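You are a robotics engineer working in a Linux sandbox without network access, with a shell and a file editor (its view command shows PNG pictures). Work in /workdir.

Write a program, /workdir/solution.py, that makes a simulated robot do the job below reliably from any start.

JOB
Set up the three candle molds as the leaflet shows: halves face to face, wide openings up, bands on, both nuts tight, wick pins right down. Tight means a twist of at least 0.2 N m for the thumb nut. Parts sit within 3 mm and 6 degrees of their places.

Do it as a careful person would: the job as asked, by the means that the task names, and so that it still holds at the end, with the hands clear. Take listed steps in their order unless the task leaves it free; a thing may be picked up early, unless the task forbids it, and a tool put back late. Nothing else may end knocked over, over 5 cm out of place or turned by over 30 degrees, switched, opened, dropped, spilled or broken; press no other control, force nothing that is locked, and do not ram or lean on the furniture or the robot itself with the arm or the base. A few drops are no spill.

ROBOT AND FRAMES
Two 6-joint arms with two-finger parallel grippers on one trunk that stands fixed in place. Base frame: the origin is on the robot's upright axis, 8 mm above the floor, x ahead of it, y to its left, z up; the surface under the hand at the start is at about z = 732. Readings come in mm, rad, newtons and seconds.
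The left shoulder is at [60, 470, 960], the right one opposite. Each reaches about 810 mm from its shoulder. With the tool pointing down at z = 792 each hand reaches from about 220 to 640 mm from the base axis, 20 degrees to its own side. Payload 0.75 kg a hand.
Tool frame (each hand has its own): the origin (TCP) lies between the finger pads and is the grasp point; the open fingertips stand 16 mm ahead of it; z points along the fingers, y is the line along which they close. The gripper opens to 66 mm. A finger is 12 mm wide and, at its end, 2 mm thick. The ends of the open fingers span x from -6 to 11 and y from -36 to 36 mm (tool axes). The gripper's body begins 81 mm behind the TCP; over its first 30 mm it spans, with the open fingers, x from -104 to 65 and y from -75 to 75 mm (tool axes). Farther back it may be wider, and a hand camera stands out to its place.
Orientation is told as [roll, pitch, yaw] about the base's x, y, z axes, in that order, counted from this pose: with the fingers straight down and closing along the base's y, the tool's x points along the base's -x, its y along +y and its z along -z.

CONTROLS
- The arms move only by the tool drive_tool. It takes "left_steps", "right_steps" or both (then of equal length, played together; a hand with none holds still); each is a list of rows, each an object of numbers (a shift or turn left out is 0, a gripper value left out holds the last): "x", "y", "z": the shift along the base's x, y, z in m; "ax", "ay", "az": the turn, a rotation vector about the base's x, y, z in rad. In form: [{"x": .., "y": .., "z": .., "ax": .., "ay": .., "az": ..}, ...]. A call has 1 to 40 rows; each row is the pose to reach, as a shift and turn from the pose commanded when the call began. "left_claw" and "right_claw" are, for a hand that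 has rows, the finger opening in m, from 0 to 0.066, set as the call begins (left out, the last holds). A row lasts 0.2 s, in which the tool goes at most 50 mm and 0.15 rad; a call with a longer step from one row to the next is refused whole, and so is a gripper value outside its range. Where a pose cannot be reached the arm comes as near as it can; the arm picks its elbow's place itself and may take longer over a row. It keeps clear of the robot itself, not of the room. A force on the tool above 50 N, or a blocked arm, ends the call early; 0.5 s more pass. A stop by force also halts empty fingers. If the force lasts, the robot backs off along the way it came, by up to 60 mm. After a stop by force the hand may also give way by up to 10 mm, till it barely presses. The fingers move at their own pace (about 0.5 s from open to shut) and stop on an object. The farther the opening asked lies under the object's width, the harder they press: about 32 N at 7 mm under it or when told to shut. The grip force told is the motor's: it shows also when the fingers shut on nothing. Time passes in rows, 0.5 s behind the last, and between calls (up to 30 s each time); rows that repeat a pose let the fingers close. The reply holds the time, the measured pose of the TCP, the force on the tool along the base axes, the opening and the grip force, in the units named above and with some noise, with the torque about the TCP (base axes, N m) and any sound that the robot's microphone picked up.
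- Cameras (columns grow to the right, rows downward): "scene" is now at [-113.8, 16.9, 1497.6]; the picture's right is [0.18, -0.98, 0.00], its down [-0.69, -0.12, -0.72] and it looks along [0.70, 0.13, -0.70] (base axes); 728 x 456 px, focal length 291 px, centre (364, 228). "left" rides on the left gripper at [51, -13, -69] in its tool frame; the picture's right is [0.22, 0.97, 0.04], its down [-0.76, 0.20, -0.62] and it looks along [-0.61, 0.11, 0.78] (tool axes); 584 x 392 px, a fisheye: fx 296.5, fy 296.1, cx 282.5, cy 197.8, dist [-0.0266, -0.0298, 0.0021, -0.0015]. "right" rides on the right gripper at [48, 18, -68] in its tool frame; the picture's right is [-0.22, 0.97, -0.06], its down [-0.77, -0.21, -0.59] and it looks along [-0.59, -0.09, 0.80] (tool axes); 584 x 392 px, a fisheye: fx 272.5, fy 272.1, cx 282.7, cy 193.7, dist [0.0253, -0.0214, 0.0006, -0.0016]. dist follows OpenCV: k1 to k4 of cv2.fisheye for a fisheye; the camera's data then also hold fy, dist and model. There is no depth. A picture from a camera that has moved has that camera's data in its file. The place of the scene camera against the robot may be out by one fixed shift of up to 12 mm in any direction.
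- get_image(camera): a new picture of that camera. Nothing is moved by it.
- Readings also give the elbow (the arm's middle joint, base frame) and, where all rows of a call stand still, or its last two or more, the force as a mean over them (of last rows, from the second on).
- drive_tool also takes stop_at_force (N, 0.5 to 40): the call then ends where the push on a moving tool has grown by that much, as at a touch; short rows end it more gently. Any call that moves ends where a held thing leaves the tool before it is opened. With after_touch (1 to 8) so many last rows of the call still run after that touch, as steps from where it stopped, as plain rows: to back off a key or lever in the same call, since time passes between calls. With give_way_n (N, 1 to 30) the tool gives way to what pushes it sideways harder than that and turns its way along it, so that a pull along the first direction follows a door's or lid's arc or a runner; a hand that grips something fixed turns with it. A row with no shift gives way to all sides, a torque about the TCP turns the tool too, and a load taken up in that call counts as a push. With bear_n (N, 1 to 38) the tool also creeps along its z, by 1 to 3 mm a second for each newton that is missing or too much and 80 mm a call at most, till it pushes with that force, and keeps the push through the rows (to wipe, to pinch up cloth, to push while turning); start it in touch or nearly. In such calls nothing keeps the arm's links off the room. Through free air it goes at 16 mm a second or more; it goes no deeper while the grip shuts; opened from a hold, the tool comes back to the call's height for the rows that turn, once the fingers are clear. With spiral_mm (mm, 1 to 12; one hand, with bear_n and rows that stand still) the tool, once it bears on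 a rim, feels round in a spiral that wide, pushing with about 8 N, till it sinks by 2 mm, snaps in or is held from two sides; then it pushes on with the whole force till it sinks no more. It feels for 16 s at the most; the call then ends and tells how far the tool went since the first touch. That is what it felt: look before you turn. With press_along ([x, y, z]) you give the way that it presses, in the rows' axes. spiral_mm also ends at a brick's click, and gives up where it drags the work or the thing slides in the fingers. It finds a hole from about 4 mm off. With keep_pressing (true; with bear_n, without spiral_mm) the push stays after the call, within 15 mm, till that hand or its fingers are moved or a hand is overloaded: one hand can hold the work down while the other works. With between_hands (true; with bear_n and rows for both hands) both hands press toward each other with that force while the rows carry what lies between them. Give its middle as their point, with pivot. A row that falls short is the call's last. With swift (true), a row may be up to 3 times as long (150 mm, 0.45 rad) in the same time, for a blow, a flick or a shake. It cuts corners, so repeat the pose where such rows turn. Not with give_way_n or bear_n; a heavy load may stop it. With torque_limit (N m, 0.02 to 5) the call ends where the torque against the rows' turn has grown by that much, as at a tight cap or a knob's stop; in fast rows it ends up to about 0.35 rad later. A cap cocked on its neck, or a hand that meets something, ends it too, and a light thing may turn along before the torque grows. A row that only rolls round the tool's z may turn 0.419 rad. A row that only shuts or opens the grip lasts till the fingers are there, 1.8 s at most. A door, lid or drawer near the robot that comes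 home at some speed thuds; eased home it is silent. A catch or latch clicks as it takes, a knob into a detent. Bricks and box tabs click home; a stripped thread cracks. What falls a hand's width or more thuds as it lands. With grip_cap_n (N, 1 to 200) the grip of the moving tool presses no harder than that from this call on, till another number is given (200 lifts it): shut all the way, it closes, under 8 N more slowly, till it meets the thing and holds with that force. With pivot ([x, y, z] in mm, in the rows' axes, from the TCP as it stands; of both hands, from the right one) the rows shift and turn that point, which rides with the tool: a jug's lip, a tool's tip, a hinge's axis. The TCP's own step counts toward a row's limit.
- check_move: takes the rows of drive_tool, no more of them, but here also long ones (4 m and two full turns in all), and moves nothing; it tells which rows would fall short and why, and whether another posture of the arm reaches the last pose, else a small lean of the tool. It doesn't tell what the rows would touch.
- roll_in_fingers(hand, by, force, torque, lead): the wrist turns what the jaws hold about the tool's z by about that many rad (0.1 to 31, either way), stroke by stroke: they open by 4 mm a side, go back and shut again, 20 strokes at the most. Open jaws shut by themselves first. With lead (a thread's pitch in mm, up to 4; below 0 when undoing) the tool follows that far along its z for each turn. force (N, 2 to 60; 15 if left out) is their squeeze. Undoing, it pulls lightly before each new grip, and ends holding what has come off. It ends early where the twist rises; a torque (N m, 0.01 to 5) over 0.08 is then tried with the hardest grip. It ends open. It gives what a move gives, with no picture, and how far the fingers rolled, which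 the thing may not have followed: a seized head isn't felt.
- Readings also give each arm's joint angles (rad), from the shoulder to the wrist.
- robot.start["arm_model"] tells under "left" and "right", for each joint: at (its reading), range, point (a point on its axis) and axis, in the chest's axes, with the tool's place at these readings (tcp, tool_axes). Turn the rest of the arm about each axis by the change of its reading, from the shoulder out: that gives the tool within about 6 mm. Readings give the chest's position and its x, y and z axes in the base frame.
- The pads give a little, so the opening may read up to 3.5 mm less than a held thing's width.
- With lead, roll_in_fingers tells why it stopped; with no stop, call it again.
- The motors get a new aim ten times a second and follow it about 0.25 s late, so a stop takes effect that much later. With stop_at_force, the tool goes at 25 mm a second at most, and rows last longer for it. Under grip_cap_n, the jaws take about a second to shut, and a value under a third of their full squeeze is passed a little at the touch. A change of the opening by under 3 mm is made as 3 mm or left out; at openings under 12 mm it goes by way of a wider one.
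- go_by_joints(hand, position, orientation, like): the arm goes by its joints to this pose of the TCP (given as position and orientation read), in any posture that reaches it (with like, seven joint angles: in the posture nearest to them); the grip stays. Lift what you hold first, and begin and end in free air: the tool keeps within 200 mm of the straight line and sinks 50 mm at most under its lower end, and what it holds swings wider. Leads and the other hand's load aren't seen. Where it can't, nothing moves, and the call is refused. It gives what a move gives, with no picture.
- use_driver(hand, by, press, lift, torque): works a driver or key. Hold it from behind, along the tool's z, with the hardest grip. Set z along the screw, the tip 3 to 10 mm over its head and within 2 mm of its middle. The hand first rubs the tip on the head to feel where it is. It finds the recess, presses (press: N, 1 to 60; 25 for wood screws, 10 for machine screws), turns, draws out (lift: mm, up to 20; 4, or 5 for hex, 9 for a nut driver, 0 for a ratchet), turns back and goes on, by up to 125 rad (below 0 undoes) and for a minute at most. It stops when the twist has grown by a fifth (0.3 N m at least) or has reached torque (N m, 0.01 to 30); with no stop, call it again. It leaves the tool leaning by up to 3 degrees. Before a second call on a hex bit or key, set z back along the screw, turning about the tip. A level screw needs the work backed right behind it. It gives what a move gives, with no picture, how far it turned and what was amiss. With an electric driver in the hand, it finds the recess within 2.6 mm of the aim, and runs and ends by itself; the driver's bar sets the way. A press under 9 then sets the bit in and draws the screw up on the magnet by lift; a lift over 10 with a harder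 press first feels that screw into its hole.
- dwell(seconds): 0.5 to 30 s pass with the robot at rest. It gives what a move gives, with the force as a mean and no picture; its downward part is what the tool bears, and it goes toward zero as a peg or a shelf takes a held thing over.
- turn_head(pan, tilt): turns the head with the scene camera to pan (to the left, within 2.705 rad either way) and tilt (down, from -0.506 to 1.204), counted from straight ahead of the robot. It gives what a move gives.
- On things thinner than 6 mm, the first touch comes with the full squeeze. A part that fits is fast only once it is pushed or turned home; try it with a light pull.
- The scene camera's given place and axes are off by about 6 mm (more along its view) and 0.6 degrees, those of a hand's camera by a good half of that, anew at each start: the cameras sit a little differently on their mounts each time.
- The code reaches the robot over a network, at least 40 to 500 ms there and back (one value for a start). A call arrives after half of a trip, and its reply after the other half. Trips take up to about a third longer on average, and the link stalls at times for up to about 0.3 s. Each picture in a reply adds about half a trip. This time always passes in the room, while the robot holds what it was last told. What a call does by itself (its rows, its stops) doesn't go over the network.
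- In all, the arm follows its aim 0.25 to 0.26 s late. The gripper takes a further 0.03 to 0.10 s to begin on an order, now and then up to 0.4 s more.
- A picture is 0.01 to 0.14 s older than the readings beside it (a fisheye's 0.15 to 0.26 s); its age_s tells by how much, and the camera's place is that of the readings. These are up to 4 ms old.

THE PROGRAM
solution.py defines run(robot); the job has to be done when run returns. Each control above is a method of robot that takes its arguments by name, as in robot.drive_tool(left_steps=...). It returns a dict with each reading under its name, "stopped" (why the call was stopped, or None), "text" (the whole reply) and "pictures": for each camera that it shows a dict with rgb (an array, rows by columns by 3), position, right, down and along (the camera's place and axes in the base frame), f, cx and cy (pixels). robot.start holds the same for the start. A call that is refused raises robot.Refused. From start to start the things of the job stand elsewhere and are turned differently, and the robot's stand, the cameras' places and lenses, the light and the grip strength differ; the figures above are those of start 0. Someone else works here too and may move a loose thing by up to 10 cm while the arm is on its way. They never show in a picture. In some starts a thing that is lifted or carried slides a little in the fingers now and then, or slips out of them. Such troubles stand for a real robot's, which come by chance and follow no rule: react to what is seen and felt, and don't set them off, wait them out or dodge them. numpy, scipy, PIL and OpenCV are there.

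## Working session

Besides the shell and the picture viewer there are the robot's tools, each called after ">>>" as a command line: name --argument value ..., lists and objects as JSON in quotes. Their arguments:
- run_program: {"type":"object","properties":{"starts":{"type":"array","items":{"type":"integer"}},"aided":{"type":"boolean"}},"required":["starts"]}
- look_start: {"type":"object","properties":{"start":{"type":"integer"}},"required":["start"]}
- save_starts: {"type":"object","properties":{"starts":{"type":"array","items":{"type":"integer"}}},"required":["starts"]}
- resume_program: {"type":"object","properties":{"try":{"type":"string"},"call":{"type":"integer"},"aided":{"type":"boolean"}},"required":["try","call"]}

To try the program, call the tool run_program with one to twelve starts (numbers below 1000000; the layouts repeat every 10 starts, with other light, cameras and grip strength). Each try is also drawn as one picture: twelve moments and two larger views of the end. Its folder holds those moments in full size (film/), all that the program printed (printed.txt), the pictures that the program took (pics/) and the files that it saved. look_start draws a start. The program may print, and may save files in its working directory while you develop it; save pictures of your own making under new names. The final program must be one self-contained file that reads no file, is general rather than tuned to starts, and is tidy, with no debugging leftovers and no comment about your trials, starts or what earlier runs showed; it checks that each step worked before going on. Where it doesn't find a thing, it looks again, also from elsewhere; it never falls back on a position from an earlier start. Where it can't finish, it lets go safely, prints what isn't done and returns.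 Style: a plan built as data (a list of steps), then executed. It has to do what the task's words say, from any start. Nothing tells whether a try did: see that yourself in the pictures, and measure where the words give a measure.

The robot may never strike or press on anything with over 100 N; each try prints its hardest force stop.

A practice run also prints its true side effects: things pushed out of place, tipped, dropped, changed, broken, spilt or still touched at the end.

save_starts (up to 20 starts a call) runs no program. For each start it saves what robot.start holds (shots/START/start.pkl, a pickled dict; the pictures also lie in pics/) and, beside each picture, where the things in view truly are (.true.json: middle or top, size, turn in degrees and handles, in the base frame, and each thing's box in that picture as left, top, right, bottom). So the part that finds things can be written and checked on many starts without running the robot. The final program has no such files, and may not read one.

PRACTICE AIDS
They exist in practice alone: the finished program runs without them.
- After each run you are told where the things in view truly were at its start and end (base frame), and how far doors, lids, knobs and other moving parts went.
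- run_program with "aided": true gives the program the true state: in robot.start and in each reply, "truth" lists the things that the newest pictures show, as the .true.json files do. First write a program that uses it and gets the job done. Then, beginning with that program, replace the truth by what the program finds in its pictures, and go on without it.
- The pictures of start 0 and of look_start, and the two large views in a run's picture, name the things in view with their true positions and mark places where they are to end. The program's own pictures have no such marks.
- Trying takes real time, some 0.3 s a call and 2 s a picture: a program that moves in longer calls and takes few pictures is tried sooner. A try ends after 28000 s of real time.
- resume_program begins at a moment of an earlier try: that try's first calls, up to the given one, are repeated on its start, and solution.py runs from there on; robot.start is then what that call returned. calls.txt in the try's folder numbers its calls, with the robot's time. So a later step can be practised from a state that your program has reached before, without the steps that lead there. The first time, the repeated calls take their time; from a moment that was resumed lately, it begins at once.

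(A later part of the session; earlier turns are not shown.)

```bash
cd /workdir && cat src/e_arms.py src/f_scene.py src/g_room.py
```

```text
# --------------------------------------------------------------------------
# The arms
# --------------------------------------------------------------------------

JOINT_OFFSET = np.array([0.02, 0.01, 0.012, 0.05, 0.05, 0.05])
JOINT_DRIFT = np.array([0.7, 0.8, 0.8, 1.5, 1.5, 3.0]) / 1000
JOINT_FRICTION = np.array([1.8, 10.5, 6.5, 3.0, 3.8, 3.0]) / 1000
JOINT_GIVE = np.array([0, 7.7, 6.8, 0, 0, 0]) / 1e6
HAND_WEIGHT, WIDE_OPEN = 4.7, 66


class Arm(Linkage):
    """One arm. Its true joint angles are the read ones plus a fixed offset and a drift that changes as it moves.

    The joints are soft: each comes to rest behind its command by its sag and its friction.
    trim is what has been found of that lag beyond the usual; load (N) is the weight that the hand bears.
    """

    def __init__(self, belief, start, side):
        super().__init__(start, side)
        self.side = side
        self.offset = Unknown(belief, np.zeros(6), np.diag(JOINT_OFFSET ** 2))
        self.drift = Unknown(belief, np.zeros(6), np.diag(JOINT_DRIFT ** 2))
        self.reading = self.joints(read_pose(start, side))
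        self.signs = np.sign((np.delete(start["arm_model"][side]["axis"], 2, 0) * self.chain(self.reading)[2]).sum(1))
        self.trim, self.way, self.friction, self.load = np.zeros(6), np.zeros(6), JOINT_FRICTION, 0
        self.command = self.reading + 0.7 * self.sag(self.reading)
        self.opening, self.twist = start[side + "_gripper_width"], 0.0
        self.camera = Frame(belief, self, inverse(read_pose(start, side)) @ View(start["pictures"][side]).given,
                            np.zeros((6, 6)))

    def read(self, reply):
        """Merge the read tool pose and the read joint angles."""
        q = self.joints(read_pose(reply, self.side))
        J = self.motion(q) / np.array([0.1] * 3 + [0.0009] * 3)[:, None]
        apart = wrap(self.signs * np.delete(reply[self.side + "_joint angles"], 2) - q)
        if np.abs(apart).max() < 0.02:
            q = q + np.linalg.solve(J.T @ J * 0.0006 ** 2 + np.eye(6), apart)
        kept = np.exp(-norm(q - self.reading) / 0.8 - min(0.02, 10 * norm(q - self.reading)))
        self.drift.value = kept * self.drift.value
        self.drift.renew(kept * self.drift.own(), np.diag((1 - kept ** 2) * JOINT_DRIFT ** 2))
        self.reading, self.opening = q, reply[self.side + "_gripper_width"]
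        self.twist = reply[self.side + "_ft_torque"][2]

    def angles(self):
        return self.reading + self.offset.value + self.drift.value

    def pose(self):
        return self.forward(self.angles())

    def jacobian(self):
        return self.motion(self.angles()) @ (self.offset.own() + self.drift.own())

    def solids(self):
        T = self.pose()
        return [solid.placed(T) for solid in hand_solids(self.opening)]

    def sag(self, q):
        T, places, _ = self.chain(q)
        moments = HAND_WEIGHT * (apply(T, -110 * Z) - places) + self.load * (T[:3, 3] - places)
        return -JOINT_GIVE * (moments @ rot(q[0] * Z)[:, 0])

    def commands(self, path):
        """The commands that take the arm through these true joint angles."""
        last, commands = self.angles(), []
        for q in path:
            moving = np.abs(q - last) > 0.0006
            self.way = np.where(moving, np.sign(q - last), self.way)
            last = np.where(moving, q, last)
            commands.append(q - self.offset.value - self.drift.value
                            + self.sag(q) + self.friction * self.way + self.trim)
        return list(np.clip(commands, self.limits[:, 0] + 0.03, self.limits[:, 1] - 0.03))

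    def strain(self):
        """How much farther than usual the joints are behind their command."""
        return self.command - self.reading - self.sag(self.angles()) - self.trim

    def note_lag(self, gain):
        """Learn from where the arm came to rest in free air. A trim that lasts is an error in the command's record."""
        lag = self.strain() - self.friction * self.way
        self.trim = self.trim + gain * lag.clip(-0.02, 0.02)
        if gain and not self.load:
            lasting = self.trim - (1 - gain / 5) * self.trim.clip(-0.008, 0.008)
            self.trim, self.command = self.trim - lasting, self.command - lasting
            self.friction = np.clip(self.friction + 0.1 * gain * lag * self.way * (np.abs(lag).max() < 0.012),
                                    0.4 * JOINT_FRICTION, 2 * JOINT_FRICTION)

    def rows(self, commands):
        """The commands as rows of drive_tool."""
        origin, rows = self.forward(self.command), []
        for T in map(self.forward, commands):
            step = np.r_[(T[:3, 3] - origin[:3, 3]) / 1000, rotvec(T[:3, :3] @ origin[:3, :3].T)]
            rows.append(dict(zip(("x", "y", "z", "ax", "ay", "az"), step.tolist())))
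        self.command = commands[-1]
        return rows

    def stride(self, q0, q1, mm, rad):
        """How many rows of at most that length lie between two postures."""
        steps = np.array([self.motion(q) @ (q1 - q0) for q in np.linspace(q0, q1, 3)])
        return int(max(norm(steps[:, :3], axis=1).max() / mm, norm(steps[:, 3:], axis=1).max() / rad,
                       np.abs(q1 - q0).max() / (1.6 * rad))) + 1

    def swing(self, q0, q1):
        """A path that is straight in the joints."""
        return list(np.linspace(q0, q1, self.stride(q0, q1, 42, 0.13) + 1)[1:])

    def line(self, T0, T1, mm=20):
        """A path that is straight in the room."""
        step = log(inverse(T0) @ T1)
        count = int(max(norm(step[:3]) / mm, norm(step[3:]) / 0.1)) + 1
        return [self.joints(T) for T in between(T0, T1, count + 1)[1:]]

    def raised(self, T, mm):
        """A pose that much higher, drawn in toward the shoulder where it would be out of reach."""
        T = shifted(T, max(mm, 0) * Z)
        wrist = backed(T, self.hand)[:3, 3] - self.shoulder
        reach = np.sqrt(max((0.985 * (self.upper + self.fore)) ** 2 - wrist[2] ** 2, 0))
        return shifted(T, unit(wrist * (1, 1, 0)) * min(0, reach - norm(wrist[:2])) * (mm > 0))

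    def path_slack(self, path):
        """The least slack along a path; below zero also where a joint would have to jump."""
        return min(min(map(self.slack, path)), 0.9 - np.abs(np.diff(path, axis=0)).max(initial=0))

    def own_gap(self, q, body):
        """How near the hand comes to the robot itself, as the robot reckons it."""
        T, places, _ = self.chain(q - self.offset.value)
        limbs = np.vstack([np.linspace(places[1] - 120 * Z, places[1], 4), np.linspace(places[1], places[2], 8)])
        return body.gap(T, np.vstack([SLAB_EDGE, balls(limbs, 62)]))

    def cloud(self):
        """Balls (x, y, z, radius) that cover the arm."""
        T, places, _ = self.chain(self.angles())
        limbs = np.vstack([np.linspace(places[1], places[2], 6), np.linspace(places[2], places[3], 8)])
        hand = np.vstack([np.linspace(solid.centre, solid.corners, 3).reshape(-1, 3) for solid in self.solids()])
        return np.vstack([balls(limbs, 70), balls(hand, 20)])
# --------------------------------------------------------------------------
# Keeping track of the parts
# --------------------------------------------------------------------------

CELL, TABLE_SIDE = 8, 650
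GRID = np.stack(np.meshgrid(np.arange(200, 830, CELL), np.arange(-720, 860, CELL), 0.0, indexing="ij"), -1)[:, :, 0]
WORK_AREA = GRID.reshape(-1, 3)


class Scene:
    """The arms, the cameras and the parts as the pictures so far tell them."""

    def __init__(self, start):
        self.belief = Belief()
        self.kit = Kit(self.belief)
        self.arms = [Arm(self.belief, start, side) for side in HANDS]
        self.parts, self.middle = [], 60
        self.random = np.random.default_rng(0)

    def loose(self, name=None):
        return [part for part in self.parts if name in (None, part.name) and part.parent is None]

    def held(self, arm):
        return next((part for part in self.parts if part.parent is arm), None)

    def seated(self, name=None):
        return [part for part in self.parts if part.seat and name in (None, part.name)]

    def missing(self, name):
        """Whether parts of this kind are still to be found for certain."""
        sure = [part for part in self.parts if part.name == name and (part.trust > 1 or part.parent)]
        return len(sure) < KINDS[name].count

    def drop(self, part):
        for child in self.parts:
            if child.parent is part:
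                child.attach(None)
        self.parts.remove(part)
        part.forget()

    def screens(self, camera, but=None):
        to_camera = inverse(camera.pose())
        screens = [solid.placed(to_camera) for arm in self.arms
                   for solid in arm.solids()[:len(FINGERS) if camera is arm.camera else None]]
        screens.append(SLAB.placed(to_camera))
        for part in self.parts:
            if part is not but and part.trust > 0:
                T = to_camera @ part.pose()
                screens += [solid.placed(T) for solid in part.shape.solids]
        return screens

    def expect(self, part, camera):
        """A part's pose in the camera frame, its Jacobian, and the covariance to search within."""
        T, J = part.seen_from(camera)
        J = J + np.outer(np.r_[inverse(T)[:3, 3], 0, 0, 0] / self.kit.scale, self.kit.own()[0])
        return T, J, 1.5 * J @ self.belief.cov @ J.T + 9 * self.fit_error(part, T)

    @staticmethod
    def fit_error(part, T):
        """The error that a fitted pose has however clear its edges are."""
        ray = inverse(T)[:3, 3] - part.shape.middle
        error = spread(0.0008 * norm(ray), 0.12 * norm(ray) / norm(part.shape.high - part.shape.low))
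        error[:3, :3] += 0.004 ** 2 * np.outer(ray, ray)
        A = adjoint(pose(part.shape.middle))
        return A @ error @ A.T

    def learn(self, part, camera, fit):
        scale = self.kit.scale
        soften = np.linalg.inv(3 * np.eye(6) + fit.information @ self.fit_error(part, fit.T))

        def compare():
            T, J, _ = self.expect(part, camera)
            return log(inverse(T) @ pose(fit.T[:3, 3] * self.kit.scale / scale, fit.T[:3, :3])), J

        self.belief.absorb(compare, soften @ fit.information, soften @ fit.gradient)

    def follow(self, view, camera, focus=None):
        """Correct the known parts by a picture; gives the fits of those that it should show."""
        fits = {}
        for part in sorted(self.parts, key=lambda part: (KINDS[part.name].count > 1, -part.trust)):
            if not view.shows(apply(part.seen_from(camera)[0], part.shape.points)).any():
                continue
            if part.parent is None:
                part.shake(*((0.1, 0.05) if part is focus or KINDS[part.name].count == 1 else ((1, 1, 0.3), (0.3, 0.3, 3))))
            T, _, cov = self.expect(part, camera)
            fit = match(view, part.shape, T, cov, self.screens(camera, part))
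            if fit.extent < 25 or fit.share < 0.12:
                continue
            fits[part] = fit
            if fit.good():
                self.learn(part, camera, fit)
                part.trust = min(3, part.trust + (fit.share > 0.5 and fit.score > NEW_SCORE))
            elif fit.share > 0.6 and fit.extent > 60 and part.parent is None and part.name != "base":
                part.trust = max(-1, part.trust - 1)
        for part in self.loose():
            if part is not focus and (part.trust < 0 or len(self.seated(part.name)) == KINDS[part.name].count):
                self.drop(part)
        return fits

    def overlaps(self, shape, T, but=None):
        """Whether a shape at T would reach deep into a part that is known for certain."""
        points = apply(T, np.vstack([np.linspace(solid.centre, solid.corners, 5).reshape(-1, 3) for solid in shape.solids]))
        return any(solid.distance(points).min() < -5 for part in self.parts
                   if part is not but and part.trust > 1 and part.name != "base" for solid in part.solids())

    def try_turns(self, part, view, camera):
        """Fit a part in other headings too, and keep the best."""
        screens = self.screens(camera, part)
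        fits = []
        for R in KINDS[part.name].twins:
            T = part.pose() @ turned(np.eye(4), rotvec(R), part.shape.middle)
            fits.append((match(view, part.shape, inverse(camera.pose()) @ T,
                               resting_cov(self.kit, part.name, T, 5, 12), screens), R))
        fit, R = max(fits, key=lambda pair: pair[0].merit() + 0.1 * pair[0].share
                     - self.overlaps(part.shape, camera.pose() @ pair[0].T, part))
        note('  turns', part.name, fit.score, 'by', int(rotvec(R)[2] / DEG), 'next', max([f.score for f, _ in fits if norm(rotvec(f.T[:3, :3].T @ fit.T[:3, :3])) % (9 if part.name == 'half' else 2.7) > .7], default=0))  # DEV
        if fit.good():
            part.relabel(R)
            part.loosen(resting_cov(self.kit, part.name, part.pose(), 5, 12))
            self.learn(part, camera, fit)
        return fit

    def discover(self, view, camera, name, spots=WORK_AREA, fallen=False):
        """Add the parts of that name that the picture shows and that aren't known yet."""
        kind, found = KINDS[name], {}
        shape = self.kit.shape(name)
        rests = [pose((self.kit.table + kind.raised / 2 - (shape.corners @ R[2]).min()) * Z, rot(yaw * DEG * Z) @ R)
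                 for R in kind.rests[:None if fallen else 1]
                 for yaw in (kind.yaws[:1] if name == "pin" and R[2, 2] == 1 else kind.yaws)]
        screens = self.screens(camera)
        fits, tried = [], []
        for T in search(view, camera.pose(), shape, rests, spots, screens):
            middle = apply(T, shape.middle)
            if len(tried) < 60 and sum(norm(middle - other) < 25 for other in tried) < 6:
                tried.append(middle)
                guess = inverse(camera.pose()) @ T
                cov = resting_cov(self.kit, name, T, 8, kind.yaws.step + 1)
                ray = inverse(guess)[:3, 3] - shape.middle
                cov[:3, :3] += np.outer(ray, ray) * (self.belief.cov[0, 0] + self.belief.cov[1, 1] / (ray @ ray))
                fit = Fit(view, shape, guess, cov, in_the_way(screens, apply(guess, shape.points)), reach=5)
                fits.append((fit, T))
        for fit, T in sorted(fits, key=lambda pair: -pair[0].merit() - 0.1 * pair[0].share):
            middle = apply(fit.T, shape.middle)
            others = [apply(part.seen_from(camera)[0], shape.middle) for part in self.parts if part.name == name]
            if (fit.merit() > NEW_SCORE and fit.share > 0.6 and len(found) < kind.count
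                    and all(norm(np.cross(other, unit(middle))) > 20 for other in others)
                    and not self.overlaps(shape, T)):
                part = Part(self.kit, name, T)
                part.trust = 1
                self.parts.append(part)
                self.learn(part, camera, fit)
                found[part] = fit
                note('  found', name, part.middle(), fit.score, 'upright' * int(part.upright))  # DEV
        return found
# --------------------------------------------------------------------------
# Grips, clearances, routes and viewpoints
# --------------------------------------------------------------------------

BACK_OFF, SPARE_OPENING = 45, 10


class Body:
    """Solids that move with the tool."""

    def __init__(self, solids):
        self.planes = np.vstack([solid.planes for solid in solids])
        self.starts = np.cumsum([0] + [len(solid.planes) for solid in solids[:-1]])
        self.corners = np.vstack([solid.corners for solid in solids])
        self.low, self.high = self.corners.min(0), self.corners.max(0)

    def gap(self, T, cloud):
        points, reach = apply(inverse(T), cloud[:, :3]), cloud[:, 3:] + 40
        near = ((points > self.low - reach) & (points < self.high + reach)).all(1)
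        distances = np.maximum.reduceat(self.planes[:, :3] @ points[near].T + self.planes[:, 3:], self.starts)
        return (distances - cloud[near, 3]).min(initial=40)

    def lowest(self, T):
        return (self.corners @ T[2, :3]).min() + T[2, 3]


PALM = Body(HAND_BODY)


class Grip:
    """A way to hold a part: the fingers close along a heading and their tips pass a point by some depth."""

    def __init__(self, point, across, width, depth, lean, roll, merit, tip):
        self.point, self.width, self.merit = np.array(point, float), width, merit
        self.R = rot((across - 90) * DEG * Z) @ rot(lean * DEG * Y) @ TOOL_DOWN @ rot(roll * DEG * Z)
        self.reach = self.R @ (tip - depth * Z)

    def tool(self, T, scale, nearly=4 * DEG):
        """The tool's pose for a part at T; a part that seems nearly level is taken as level."""
        up = T[:3, :3] @ np.round(T[2, :3])
        R = (rot(np.cross(up, Z)) if angle(up, Z) < nearly else np.eye(3)) @ T[:3, :3]
        return pose(apply(T, scale * self.point) - R @ self.reach, R @ self.R)


def grips(points, headings, width, leans, merit=1.0, depth=0, camera_above=1.0, ways=(1, -1), tip=TIP):
    """Grips that lean either way, with the camera on either side; they count less the farther from the first lean."""
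    both_ways = sorted({way * lean for lean in leans for way in ways})
    return [Grip(point, across, width, depth, lean, roll,
                 merit * (1 - abs(abs(lean) - leans[0]) / 200) * (camera_above if lean * (roll - 90) < 0 else 1), tip)
            for point, across, lean, roll in itertools.product(points, headings, both_ways, (0, 180))]


# fitting: grips in which a part can be put in its place; others: grips that only do for moving it;
# alike: turns that leave it the same; lift: how far it is first raised; keys: the points that have to line up;
# play: how far (mm, degrees) it may lie from the middle of its seat.
Handling = namedtuple("Handling", "fitting others alike lift keys play")
HANDLING = {
    "half": Handling(
        grips([(0, 0, 70)], [0], 42, (25, 32, 15, 40, 0), camera_above=0.8)
        + grips([(-16, 0, 70), (16, 0, 70)], [90], 19, (0, 15, 30), 0.6),
        grips([(0, 0, 72)], [0], 42, (55, 68, 80), 0.9, depth=5)
        + grips([(0, 0, 72)], [-24, 24], 46, (55, 68, 80), 0.6, depth=12)
        + grips([(0, 0, 72)], [-45, 45], 43, (68, 55, 80), 0.4, depth=18)
        + grips([(-16, 0, 72), (16, 0, 72)], [90], 19, (45, 55, 68, 80), 0.7)
        + grips([(-16, 0, 76), (16, 0, 76)], [78, 102], 20, (35, 50), 0.5)
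        + grips([(0, 0, 45), (0, 0, 15)], [0], 42, (90, 65, 120, 150), 0.4, depth=5)
        + grips([(-16, 0, 15), (16, 0, 15)], [90], 19, (90, 65, 120, 150), 0.3),
        AS_IS, 40, [(-21, 0, 0), (21, 0, 0)], ((0.5, 0.4, 0.3), (0.5, 0.4, 0.7))),
    "band": Handling(
        grips([(0, 0, 4)], [90], 45.8, (0, 12, 24, 33)) + grips([(0, 0, 4)], [0], 49.6, (0, 12, 24, 33)),
        grips([(0, -21.4, 4), (0, 21.4, 4)], [90], 3, (0, 20, 35), 0.5)
        + grips([(-23.3, 0, 4), (23.3, 0, 4)], [0], 3, (0, 20, 35), 0.5)
        + grips([(0, 0, 7)], [90], 45.8, (40, 46), 0.4) + grips([(0, 0, 7)], [0], 49.6, (40, 46), 0.4),
        turns(Z, 0, 180), 30, [(-21, 0, 0), (21, 0, 0)], ((0.9, 0.8, 0.4), 1)),
    "plate": Handling(
        grips([(0, 0, -4)], [90], 52, (0, 10, 20, 28, 35)) + grips([(0, 0, 1.5)], [90], 52, (0, 10, 20, 28, 35), 0.7),
        grips([(-45, 0, 1.5), (45, 0, 1.5)], [90], 52, (0, 20, 35), 0.2),
        turns(Z, 0, 180), 30, [(x, 0, 0) for x in STUDS], (0.4, (0.4, 0.1, 0.15))),
    "bridge": Handling(
        grips([(0, 0, 10)], [90], 16, (0, 10, 20, 28, 35)),
        grips([(-45, 0, 10), (45, 0, 10)], [90], 16, (0, 20, 35), 0.2),
        turns(Z, 0, 180), 30, [(x, 0, 0) for x in STUDS], (0.4, (0.4, 0.1, 0.15))),
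    "nut": Handling(
        grips([(0, 0, 4.5)], [90], 28, [0], tip=TIP * Z)[:1],
        grips([(0, 0, 6)], [90], 28, (15, 28, 36), 0.9, ways=[1])
        + grips([(0, 0, 8.5)], [90], 28, (45, 50, 135, 130, 180), 0.5, ways=[1]),
        turns(Z, *range(0, 360, 30)), 30, [(0, 0, 0)], (0.3, 1)),
    "pin": Handling(
        grips([(0, 0, 129)], [90], 15, (15, 30, 45, 60, 75), depth=4, ways=[1]),
        grips([(0, 0, 130)], [90], 15, (90, 115), 0.4, depth=4, ways=[1]),
        turns(Z, *range(0, 360, 15)), 45, [(0, 0, 0)], (0.5, 0.4)),
}


def arm_gap(arm, q, body, cloud):
    """How near the hand, its load or the forearm come to the balls of a cloud."""
    T, places, _ = arm.chain(q)
    along = unit(places[3] - places[2])
    beside = cloud[:, :3] - places[2]
    beside -= np.outer(np.clip(beside @ along, 0, arm.fore), along)
    return min(body.gap(T, cloud), (norm(beside, axis=1) - cloud[:, 3]).min() - 45)


class Room:
    """What stands in a hand's way just now."""

    def __init__(self, scene, without=(), arm=None):
        self.table = scene.kit.table
        self.walls, self.snags = [SLAB] + scene.walls, scene.snags
        parts = [part for part in scene.parts if part not in without and part.trust > 0]
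        self.cloud = np.vstack([SLAB_EDGE, scene.pin_block] + [part.cloud() for part in parts]
                               + ([] if arm is None else [arm.cloud()]))

    def gap(self, arm, q, body):
        T = arm.forward(q)
        return min(arm_gap(arm, q, body, self.cloud), arm.own_gap(q, body), PALM.lowest(T) - self.table - 3,
                   *(wall.distance(apply(T, body.corners)).min() for wall in self.walls))

    def rate(self, arm, T, width, lift):
        """From 0 to 1: how well the hand can take or leave a part at this tool pose."""
        body = open_hand(round(min(width + SPARE_OPENING, WIDE_OPEN)))
        if body.lowest(T) < self.table - 3 or arm.slack(arm.joints(T)) < 0:
            return 0
        poses = [backed(T, BACK_OFF), backed(T, BACK_OFF / 2), T] + [shifted(T, h * lift * Z) for h in (0.3, 0.6, 1)]
        path = [arm.joints(P) for P in poses]
        slack = arm.path_slack(path)
        if slack < 0:
            return 0
        gap = min(self.gap(arm, q, body) for q in path)
        snags = sum(norm(log(inverse(snag) @ T) / np.repeat((20, 0.5), 3)) < 1 for snag in self.snags)
        return (ramp(gap, 0, 8) * (0.1 + 0.9 * ramp(slack, 0, 0.25)) * 0.3 ** snags
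                * (0.3 + 0.7 * ramp(PALM.lowest(T) - self.table, 12, 25)))

    def way_up(self, arm, T, body, back, level):
        """The postures from a tool pose, first back along the fingers and then up to a level over the table."""
        P = backed(T, back)
        return ([arm.joints(T)] + arm.line(T, P) * (back > 0)
                + arm.line(P, arm.raised(P, self.table + level - body.lowest(P))))

    def route(self, arm, T, body):
        """A path to a tool pose, by way of the lowest level that is clear, and how well it keeps its distance."""
        start, best = arm.pose(), (-np.inf, None)
        near = max(norm(apply(start, body.corners) - apply(T, body.corners), axis=1)) < 70
        for out, back, level in itertools.product((0, 110), (0, 110), (0, 125, 180, 230)[not near:]):
            up, down = self.way_up(arm, start, body, back, level), self.way_up(arm, T, body, out, level)[::-1]
            across = arm.swing(up[-1], down[0])
            path = [arm.angles()] + up[1:] + across + down[1:]
            gaps = np.array([self.gap(arm, q, body) for q in path])
            gone = np.clip(np.arange(len(path)) + 1 - len(up), 0, len(across))
            needs = np.minimum(min(gaps[0], 10) + 6 * gone, gaps[-1].clip(1, 10) + 6 * (len(across) - gone)).clip(max=25)
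            merit = 1 + min(0, ((gaps - needs) / needs.clip(5)).min()) + 4 * min(0, arm.path_slack(path) + 0.05)
            if merit > best[0]:
                best = merit, path[1:]
                self.why = out, back, level, gaps.min(), gaps.argmin(), arm.path_slack(path), len(up), len(across), len(down)  # DEV
            if merit > 0.7:
                break
        return best

    def vantage(self, arm, points, solids, distance, slope, blind=0 * X):
        """A tool pose from which the camera sees the points, best from that far and steep, not along blind."""
        target, now, options = points.mean(0), arm.angles(), []
        gaze = rot(np.cross(unit(TIP + 18 * X - arm.camera.value[:3, 3]), Z))
        for yaw, down, spin in itertools.product(range(0, 360, 20), range(15, 90, 15), range(0, 360, 60)):
            look = rot(yaw * DEG * Z) @ rot((90 + down) * DEG * Y)
            R = look @ rot(spin * DEG * Z) @ gaze
            for farther in (1, 1.3, 1.7, 2.2):
                T = pose(target - farther * distance * look[:, 2] - R @ arm.camera.value[:3, 3], R)
                q = arm.joints(T)
                if arm.slack(q) > 0.1:
                    options.append((1.5 * farther + abs(down - slope) / 30 + 0.12 * norm(q - now)
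                                    + norm(backed(T, arm.hand)[:3, 3] - arm.shoulder) / 300
                                    + 3 * (unit(look[:2, 2]) @ blind[:2]) ** 2, T, q))
        body, best, blocked = open_hand(WIDE_OPEN), (np.inf, None), 0
        for cost, T, q in sorted(options, key=lambda option: option[0]):
            if cost > best[0] or blocked > 20:
                break
            if body.lowest(T) > self.table + 60 and self.gap(arm, q, body) > 25:
                to_camera = inverse(T @ arm.camera.value)
                seen = apply(to_camera, points)
                cost += 5 * hidden(seen, in_the_way([s.placed(to_camera) for s in solids], seen), 1, 6).mean()
                if cost < best[0] and self.route(arm, T, body)[0] > 0.4:
                    best = cost, T
                blocked += cost < best[0]
        return best[1]


@lru_cache(None)
def open_hand(opening):
    return Body(hand_solids(opening))
```

```bash
cd /workdir && cat src/h_rig.py src/i_hands.py
```

```text
# --------------------------------------------------------------------------
# Driving the robot and looking at things
# --------------------------------------------------------------------------

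PARKED = {"left": pose((290, 500, 1040), TOOL_DOWN), "right": pose((290, -500, 1040), TOOL_DOWN)}
# The stretches of the table that each hand looks over, their y counted from the base's first place.
LOOKOUTS = {"left": [(480, 60), (680, 120), (660, 380), (420, 380), (320, 150)],
            "right": [(480, -80), (620, -280), (520, -420), (340, -300)]}
SNAG = 7


class Trouble(Exception):
    """Something didn't work; the step may be tried again."""


class Rig(Scene):
    def __init__(self, robot):
        super().__init__(robot.start)
        self.robot, self.head, self.base = robot, None, None
        self.walls, self.snags, self.pin_block = [], [], np.zeros((0, 4))
        self.fallen = {}

    def other(self, arm):
        return self.arms[arm is self.arms[0]]

    def call(self, control, **arguments):
        reply = getattr(self.robot, control)(**arguments)
        for arm in self.arms:
            arm.read(reply)
        return reply

    def play(self, commands, openings=None, **options):
        """Send each arm its commands, a row each, and set the openings given."""
        count = max(map(len, commands.values()))
        table = {arm: [arm.command] + list(qs) + [qs[-1]] * (count - len(qs)) for arm, qs in commands.items()}
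        rows = {arm: [] for arm in table}
        for i in range(count):
            pieces = max(arm.stride(qs[i], qs[i + 1], 49, 0.147) for arm, qs in table.items())
            for arm, qs in table.items():
                rows[arm] += list(np.linspace(qs[i], qs[i + 1], pieces + 1)[1:])
        for arm, opening in (openings or {}).items():
            options[arm.side + "_claw"] = float(np.clip(opening, 0, WIDE_OPEN)) / 1000
        for first in range(0, max(map(len, rows.values())), 40):
            steps = {arm.side + "_steps": arm.rows(qs[first:first + 40]) for arm, qs in rows.items()}
            reply = self.call("drive_tool", **steps, **options)
            short = bool(reply["stopped"]) or "out of reach" in reply["text"]
            astray = [arm for arm in rows if short and (reply["stopped"] or np.abs(arm.strain()).max() > 0.025)]
            for arm in astray:
                arm.command = arm.command - arm.strain()
            if astray:
                self.check_fingers(*astray)
                raise Trouble("a move ended early: " + (reply["stopped"] or "out of reach"))

    def check_fingers(self, *arms):
        for arm in arms:
            part = self.held(arm)
            if part and arm.opening < min(part.width / 2 - 1, 6):
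                self.drop(part)
                self.fallen[part.name] = arm.pose()[:3, 3]
                raise Trouble(f"the {part.name} has slipped out")

    def move(self, paths, openings=None, gain=0.6):
        """Follow paths of true joint angles and come to rest; with a gain, they end in free air."""
        self.play({arm: arm.commands(path + path[-1:]) for arm, path in paths.items()}, openings)
        for arm in paths:
            arm.note_lag(gain)

    def glide(self, arm, T, mm=12, gain=0.6, opening=None):
        """Go straight to a tool pose, that many mm a row."""
        self.move({arm: arm.line(arm.pose(), T, mm)}, None if opening is None else {arm: opening}, gain)

    def settle(self, arm, T, points=(TIP,), within=0.8):
        """Go to a tool pose in free air and correct till these points of the tool frame are there."""
        for attempt in range(4):
            self.glide(arm, T, 6, 0.4 if attempt else 0.6)
            miss = norm((apply(arm.pose(), points) - apply(T, points)) * (1, 1, 0.5), axis=1).max()
            if miss > 3: note('  settle miss', miss, 'attempt', attempt, arm.trim * 1000)  # DEV
            if miss < within:
                break
            if miss > SNAG and attempt:
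                self.snags.append(T)
                raise Trouble("something is in the hand's way")

    def set_fingers(self, openings, rows=4, **options):
        self.play({arm: [arm.command] * rows for arm in openings}, openings, **options)

    def travel(self, arm, T, opening=None):
        """Go to a tool pose over whatever is in the way; the other arm makes room if it has to."""
        load = self.held(arm)
        body = Body(hand_solids(max(arm.opening, opening or 0))
                    + ([solid.placed(load.value) for solid in load.shape.solids] if load else []))
        other, parking = self.other(arm), T is PARKED[arm.side]
        if not parking and not self.held(other):
            cloud = other.cloud()
            if min(arm_gap(arm, q, body, cloud) for q in Room(self, [load]).route(arm, T, body)[1]) < 35:
                self.park(other)
        room = Room(self, [load], other)
        merit, path = room.route(arm, T, body)
        if merit < 0.7: note('  route merit', merit, arm.side, arm.pose()[:3, 3], T[:3, 3], other.pose()[:3, 3], *room.why)  # DEV
        if merit < 0 and not parking:
            raise Trouble("there is no clear way for the hand")
        self.move({arm: path}, None if opening is None else {arm: opening})
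        if load:
            load.shake(2, 3, arm.pose()[:3, 3])

    def park(self, *arms):
        for arm in sorted(arms, key=lambda arm: -arm.pose()[2, 3]):
            if norm(arm.pose()[:3, 3] - PARKED[arm.side][:3, 3]) > 30:
                self.travel(arm, PARKED[arm.side])

    def picture(self, camera):
        return View(self.robot.get_image(camera=camera)["pictures"][camera])

    def look(self, arm, focus=None):
        """Take a picture with a hand camera and learn from it; gives the view and the fits."""
        view = self.picture(arm.side)
        snapshot(self, focus)  # DEV
        fits = self.follow(view, arm.camera, focus)
        overlay(view, fits.values(), arm.side)  # DEV
        note('  look', arm.side, *[f"{'*' * (p is focus)}{p.name}:{f.score:.2f}/{f.surprise:.0f}" for p, f in fits.items() if p is focus or p is self.base or not f.good()])  # DEV
        return view, fits

    def face(self, arms, points, distance, slope, blind=0 * X, ignoring=()):
        """Bring the first of these arms that can to where its camera shows the points; gives that arm."""
        for arm in arms:
            other = self.other(arm)
            solids = [solid for part in self.parts if part not in ignoring for solid in part.solids()]
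            if not self.held(other) and norm(other.pose()[:2, 3] - points.mean(0)[:2]) < 330:
                self.park(other)
            T = Room(self, (), other).vantage(arm, points, solids + other.solids() + [SLAB], distance, slope, blind)
            if T is not None:
                self.travel(arm, T, WIDE_OPEN)
                return arm
        return None

    def free_arms(self, point):
        """The empty-handed arms, the one nearer to the point first."""
        return sorted((arm for arm in self.arms if not self.held(arm)), key=lambda arm: norm(arm.shoulder - point))

    def overview(self):
        """A picture of the whole table with the arms out of the way."""
        self.park(*self.arms)
        view = self.picture("scene")
        self.head = self.head or Frame(self.belief, None, view.given, spread(9, 0.6))
        fits = self.follow(view, self.head)
        overlay(view, fits.values(), 'scene')  # DEV
        return view

    def table_tones(self):
        """How each cell of the table differs in tone from the bare mat."""
        view = self.overview()
        tones = view.sample(view.tones, view.project(apply(inverse(self.head.pose()), GRID + self.kit.table * Z)))
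        mat = (np.abs(GRID[..., 1] - self.middle) < TABLE_SIDE - 100) & (GRID[..., 0] > 224)
        return np.where(mat[..., None], tones - np.median(tones[mat & (GRID[..., 0] < 600)], axis=0), -1)

    def scan(self, arms, spot, names, fallen=False):
        """Look over a stretch of the table with a hand camera for parts of these kinds."""
        arm = self.face(arms, np.r_[spot[:2], self.kit.table + 30][None], 330, 60, ignoring=self.parts)
        if arm:
            view, _ = self.look(arm)
            for name in filter(self.missing, names):
                self.discover(view, arm.camera, name, fallen=fallen)

    def sweep(self, names, fallen=False, enough=lambda: False):
        for stretches in itertools.zip_longest(*LOOKOUTS.values()):
            for arm, stretch in zip(self.arms, stretches):
                if stretch and not self.held(arm) and not enough():
                    self.scan([arm], stretch + self.random.normal((0, self.middle), 60 * fallen), names, fallen)

    def inspect(self, part):
        """Look at a loose part and what lies around it from close by; tells whether it is there."""
        distance = max(180, part.shape.high[0] * 1.8)
        arm = self.face(self.free_arms(part.middle()), apply(part.pose(), part.shape.points[::12]), distance,
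                        45 if part.name == "pin" else 60, ignoring=[part])
        if arm is None:
            self.drop(part)
            return False
        part.shake((1, 1, 0.3), (0.3, 0.3, 3))
        view, _ = self.look(arm, part)
        around = WORK_AREA[norm(WORK_AREA[:, :2] - part.middle()[:2], axis=1) < 170]
        if self.try_turns(part, view, arm.camera).merit() > NEW_SCORE:
            part.trust = 3
        else:
            note('  lost', part.name, part.middle())  # DEV
            self.drop(part)
        for name in filter(self.missing, LOOSE_KINDS):
            self.discover(view, arm.camera, name, around, fallen=name == part.name)
        return part in self.parts

    def search_for(self, name):
        """Make sure that a loose part of this kind is known; one that fell is first looked for where it fell."""
        if name in self.fallen:
            spot = self.fallen.pop(name)
            self.scan(self.free_arms(spot), spot, [name], True)
        if not self.loose(name):
            self.discover(self.overview(), self.head, name, fallen=True)
        self.sweep([name], True, lambda: self.loose(name))
        if not self.loose(name):
            raise Trouble(f"no {name} is to be seen")
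# --------------------------------------------------------------------------
# Picking parts up and putting them down
# --------------------------------------------------------------------------

Hold = namedtuple("Hold", "rating arm grip turn")
NO_HOLD, ANY_HOLD = Hold(0, None, None, None), Hold(1, None, None, None)


def best_pair(takes, leaves=None):
    """The hold that does best both for taking and for leaving a part."""
    leaves = dict.fromkeys(takes, ANY_HOLD) if leaves is None else leaves
    return max((hold._replace(rating=hold.rating * leaves[key].rating * hold.grip.merit)
                for key, hold in takes.items() if key in leaves), key=lambda hold: hold.rating, default=NO_HOLD)


class Hands(Rig):
    def holds(self, room, name, T, lift, keys):
        """Of the (arm, grip) pairs, those that work on a part at T, best first."""
        found = []
        for arm, grip in keys:
            best = NO_HOLD
            for turn in HANDLING[name].alike:
                rating = room.rate(arm, grip.tool(T @ pose(R=turn), self.kit.scale), grip.width * self.kit.scale, lift)
                if rating > best.rating:
                    best = Hold(rating, arm, grip, turn)
                if rating == 1:
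                    break
            found += [best] * int(best.rating > 0)
        return {hold[1:3]: hold for hold in sorted(found, key=lambda hold: -hold.rating * hold.grip.merit)}

    def takes(self, part, without=()):
        handling = HANDLING[part.name]
        return self.holds(Room(self, [part, *without]), part.name, part.pose(), handling.lift,
                          itertools.product(self.arms, handling.fitting + handling.others))

    def free_space(self, keep_out=None):
        """For each cell of the table, how far the bare mat reaches around it."""
        bare = (np.abs(self.table_tones()) < (0.035, 0.035, 0.35)).all(-1)
        taken = np.vstack([other.cloud()[:, :2] for other in self.parts if other.parent not in self.arms])
        bare &= cKDTree(taken).query(GRID[..., :2])[0] > CELL
        for solid in self.base.solids()[:1] + [keep_out] * (keep_out is not None):
            bare &= solid.distance(WORK_AREA + (self.kit.table + 10) * Z).reshape(bare.shape) > 0
        return CELL * ndimage.distance_transform_edt(bare)

    def bare_places(self, part, space, rests):
        """Poses in which the part could rest on the bare mat, with how roomy they are (0 to 1), in random order."""
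        places = []
        for spot in self.random.permutation(GRID[(space > 25) & (GRID[..., 0] < 620)])[:1500]:
            R = rot(self.random.uniform(-np.pi, np.pi) * Z) @ self.random.choice(rests)
            T = part.shape.resting(R, spot + self.kit.table * Z)
            cells = (part.cloud(T)[::3, :2] - GRID[0, 0, :2]) / CELL
            least = ndimage.map_coordinates(space, cells.T, order=1).min()
            if least > 14:
                places.append((0.3 + 0.7 * ramp(least, 14, 45), T))
        return places

    def stopover(self, part, takes, leaves, keep_out=None):
        """The best hold and place for putting a part on the table, as near upright as can be, to be taken anew."""
        space, best = self.free_space(keep_out), (0, None, None)
        rests = KINDS[part.name].rests[part.name == "pin":]
        for _, alike in itertools.groupby(rests, lambda R: round(R[2, 2])):
            if takes and best[0] == 0:
                best = self.best_place(part, takes, leaves, self.bare_places(part, space, list(alike)))
        return best

    def best_place(self, part, takes, leaves, places):
        firsts, seconds = ([key for arm in self.arms for key in [key for key in holds if key[0] is arm][:8]]
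                           for holds in (takes, leaves))
        room, limit, best = Room(self, [part]), best_pair(takes).rating, (0, None, None)
        reach = [max(min(norm((arm.shoulder - T[:3, 3])[:2]) for arm, _ in keys) for keys in (firsts, seconds or firsts))
                 for _, T in places]
        places = sorted(((roominess * (1 - ramp(abs(far - 400), 100, 350)), T)
                         for (roominess, T), far in zip(places, reach)), key=lambda place: -round(place[0], 1))
        for tried, (roominess, T) in enumerate(places):
            if best[0] > limit * roominess * (1 - tried / 400):
                break
            first = best_pair(takes, self.holds(room, part.name, T, 30, firsts))
            if first.rating * roominess > best[0]:
                second = best_pair(self.holds(room, part.name, T, 30, seconds), leaves)
                rating = first.rating * roominess * (0.01 + second.rating)
                if rating > best[0]:
                    best = rating, first, T
        return best

    def pick(self, part, hold, lift=0):
        arm, width = hold.arm, hold.grip.width * self.kit.scale
        part.relabel(hold.turn)
        T = hold.grip.tool(part.pose(), self.kit.scale)
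        note('pick', part.name, part.middle(), arm.side, 'rating', hold.rating, 'lean', angle(T[:3, 2], -Z) / DEG, 'width', width, 'camera', 'above' if T[2, 0] > 0 else 'below')  # DEV
        self.travel(arm, backed(T, BACK_OFF), WIDE_OPEN)
        for _ in range(3):
            fit = self.look(arm, part)[1].get(part)
            before, T = T, hold.grip.tool(part.pose(), self.kit.scale)
            change = log(inverse(before) @ T)
            if fit is None or not fit.good() or norm(change[:3]) > 20 or norm(change[3:]) > 15 * DEG:
                raise Trouble(f"the {part.name} isn't where it was")
            if norm(change[:3]) < 3:
                break
            self.glide(arm, backed(T, BACK_OFF))
        self.glide(arm, backed(T, 32), opening=width + SPARE_OPENING + 4)
        self.reach_in(arm, T)
        part.attach(arm)
        part.width = width
        self.set_fingers({arm: 0})
        note('  width', arm.opening, 'of', width)  # DEV
        part.shake(1.5, 2)
        if abs(arm.opening + 1 - width) > 6:
            self.snags.append(T)
            self.let_go(arm, None)
            raise Trouble(f"the fingers missed the {part.name}")
        self.glide(arm, shifted(T, max(lift, HANDLING[part.name].lift) * Z), 8)

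    def reach_in(self, arm, T):
        """Bring the open fingers round a part: line them up, go in, and stop if they meet something."""
        def miss():
            return apply(inverse(T) @ arm.pose(), TIP) - TIP

        if norm(miss()[:2]) > 3:
            self.settle(arm, backed(T, 30), within=3)
        for attempt in range(3):
            self.glide(arm, T, 6, gain=0)
            if norm(miss()) > 4: note('  reach miss', miss(), 'attempt', attempt, arm.trim * 1000)  # DEV
            if norm(miss()) > SNAG * (1 if attempt else 1.5):
                self.snags.append(T)
                self.glide(arm, backed(T, BACK_OFF))
                raise Trouble("something is in the fingers' way")
            arm.note_lag(0.4 if attempt else 0.6)
            if norm(miss()) < 1.4:
                break

    def let_go(self, arm, parent):
        """Open the fingers and draw them back; the part stays with its new parent."""
        part = self.held(arm)
        part.attach(parent)
        part.shake(1.5, 2)
        self.set_fingers({arm: arm.opening + SPARE_OPENING})
        self.glide(arm, backed(arm.pose(), BACK_OFF), 8)

    def check_load(self, arm):
        """See how the part sits in the fingers; tells whether it was made out."""
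        part = self.held(arm)
        for _ in range(3):
            self.check_fingers(arm)
            fit = self.look(arm, part)[1].get(part)
            if fit is not None and fit.good():
                return True
            part.shake(4, 10, arm.pose()[:3, 3])
        return False

    def best_turn(self, arm, T, lift):
        """Of the poses that look the same as T, the one in which the held part is best left."""
        part = self.held(arm)
        room = Room(self, [part])
        options = [T @ pose(R=turn) for turn in HANDLING[part.name].alike]
        ratings = [room.rate(arm, P @ inverse(part.value), arm.opening, lift) for P in options]
        if max(ratings) == 0:
            raise Trouble(f"the {part.name} can't be put there as it is held")
        return options[np.argmax(ratings)]

    def put_down(self, arm, T):
        part = self.held(arm)
        self.check_load(arm)
        T = self.best_turn(arm, T, 25)
        note('put down', part.name, T[:3, 3])  # DEV
        self.travel(arm, shifted(T, 25 * Z) @ inverse(part.value))
        self.check_load(arm)
        T = shifted(T, (self.kit.table - apply(T, part.shape.corners)[:, 2].min()) * Z)
        self.settle(arm, shifted(T, 6 * Z) @ inverse(part.value), within=2)
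        self.glide(arm, shifted(T, -4 * Z) @ inverse(part.value), 2, gain=0)
        note('  rests at', part.pose()[2, 3] - T[2, 3], 'up', T[2, 2])  # DEV
        self.let_go(arm, None)

    def put_away(self, arm):
        """Put the held part on any bare place."""
        part = self.held(arm)
        space, room = self.free_space(), Room(self, [part])
        for rest in KINDS[part.name].rests[part.name == "pin":]:
            places = self.bare_places(part, space, [rest @ turn for turn in HANDLING[part.name].alike])
            ratings = [roominess * room.rate(arm, T @ inverse(part.value), arm.opening, 25) for roominess, T in places]
            if any(ratings):
                return self.put_down(arm, places[np.argmax(ratings)][1])
        raise Trouble(f"there is no place for the {part.name}")

    def fetch(self, name, T, lift):
        """Pick up a part of this kind so that it can be left at T; gives the arm."""
        inspected = []
        for _ in range(12):
            self.search_for(name)
            near = [part for part in self.loose(name) if norm(part.pose()[:2, 3] - T[:2, 3]) < 25]
            leaves = self.holds(Room(self, near), name, T, lift, itertools.product(self.arms, HANDLING[name].fitting))
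            if not leaves:
                raise Trouble(f"the place for the {name} can't be reached")
            takes = {part: self.takes(part) for part in near or self.loose(name)}
            part = max(takes, key=lambda part: min(best_pair(takes[part], leaves).rating, 0.7) + 0.1 * part.trust
                       + 0.3 * best_pair(takes[part]).rating + 0.2 * (part in inspected))
            if part not in inspected:
                self.inspect(part)
                inspected.append(part)
                continue
            hold = best_pair(takes[part], leaves)
            if hold.rating < (0.03 if name == "pin" else 0.3):
                rating, first, place = self.stopover(part, takes[part], leaves)
                note('  direct', hold.rating, 'stopover', rating, 'leaves', [round(h.rating, 2) for h in leaves.values()][:3])  # DEV
                if rating > 1.5 * hold.rating:
                    self.pick(part, first, lift * bool(near))
                    self.put_down(first.arm, place)
                    inspected.remove(part)
                    continue
            if hold.rating > 0.02:
                self.pick(part, hold, lift * bool(near))
                return hold.arm
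            self.make_room(part)
        raise Trouble(f"no {name} could be taken")

    def make_room(self, part):
        """Move a neighbour that keeps the hand from a part."""
        middle = part.middle()
        near = sorted((other for other in self.loose() if other not in (part, self.base)),
                      key=lambda other: norm(other.cloud()[:, :2] - middle[:2], axis=1).min())
        for count, neighbour in enumerate(near[:5], 1):
            if best_pair(self.takes(part, near[:count])).rating > 0.05:
                return self.set_aside(neighbour, block((-150, -150, -99), (150, 150, 99)).placed(pose(middle)))
        raise Trouble(f"the {part.name} can't be reached")

    def set_aside(self, part, keep_out):
        if not self.inspect(part):
            return
        from_above = dict.fromkeys(itertools.product(self.arms, HANDLING[part.name].fitting[:2]), ANY_HOLD)
        _, hold, place = self.stopover(part, self.takes(part), from_above, keep_out)
        if hold is None:
            raise Trouble(f"the {part.name} can't be moved out of the way")
        self.pick(part, hold)
        self.put_down(hold.arm, place)
```

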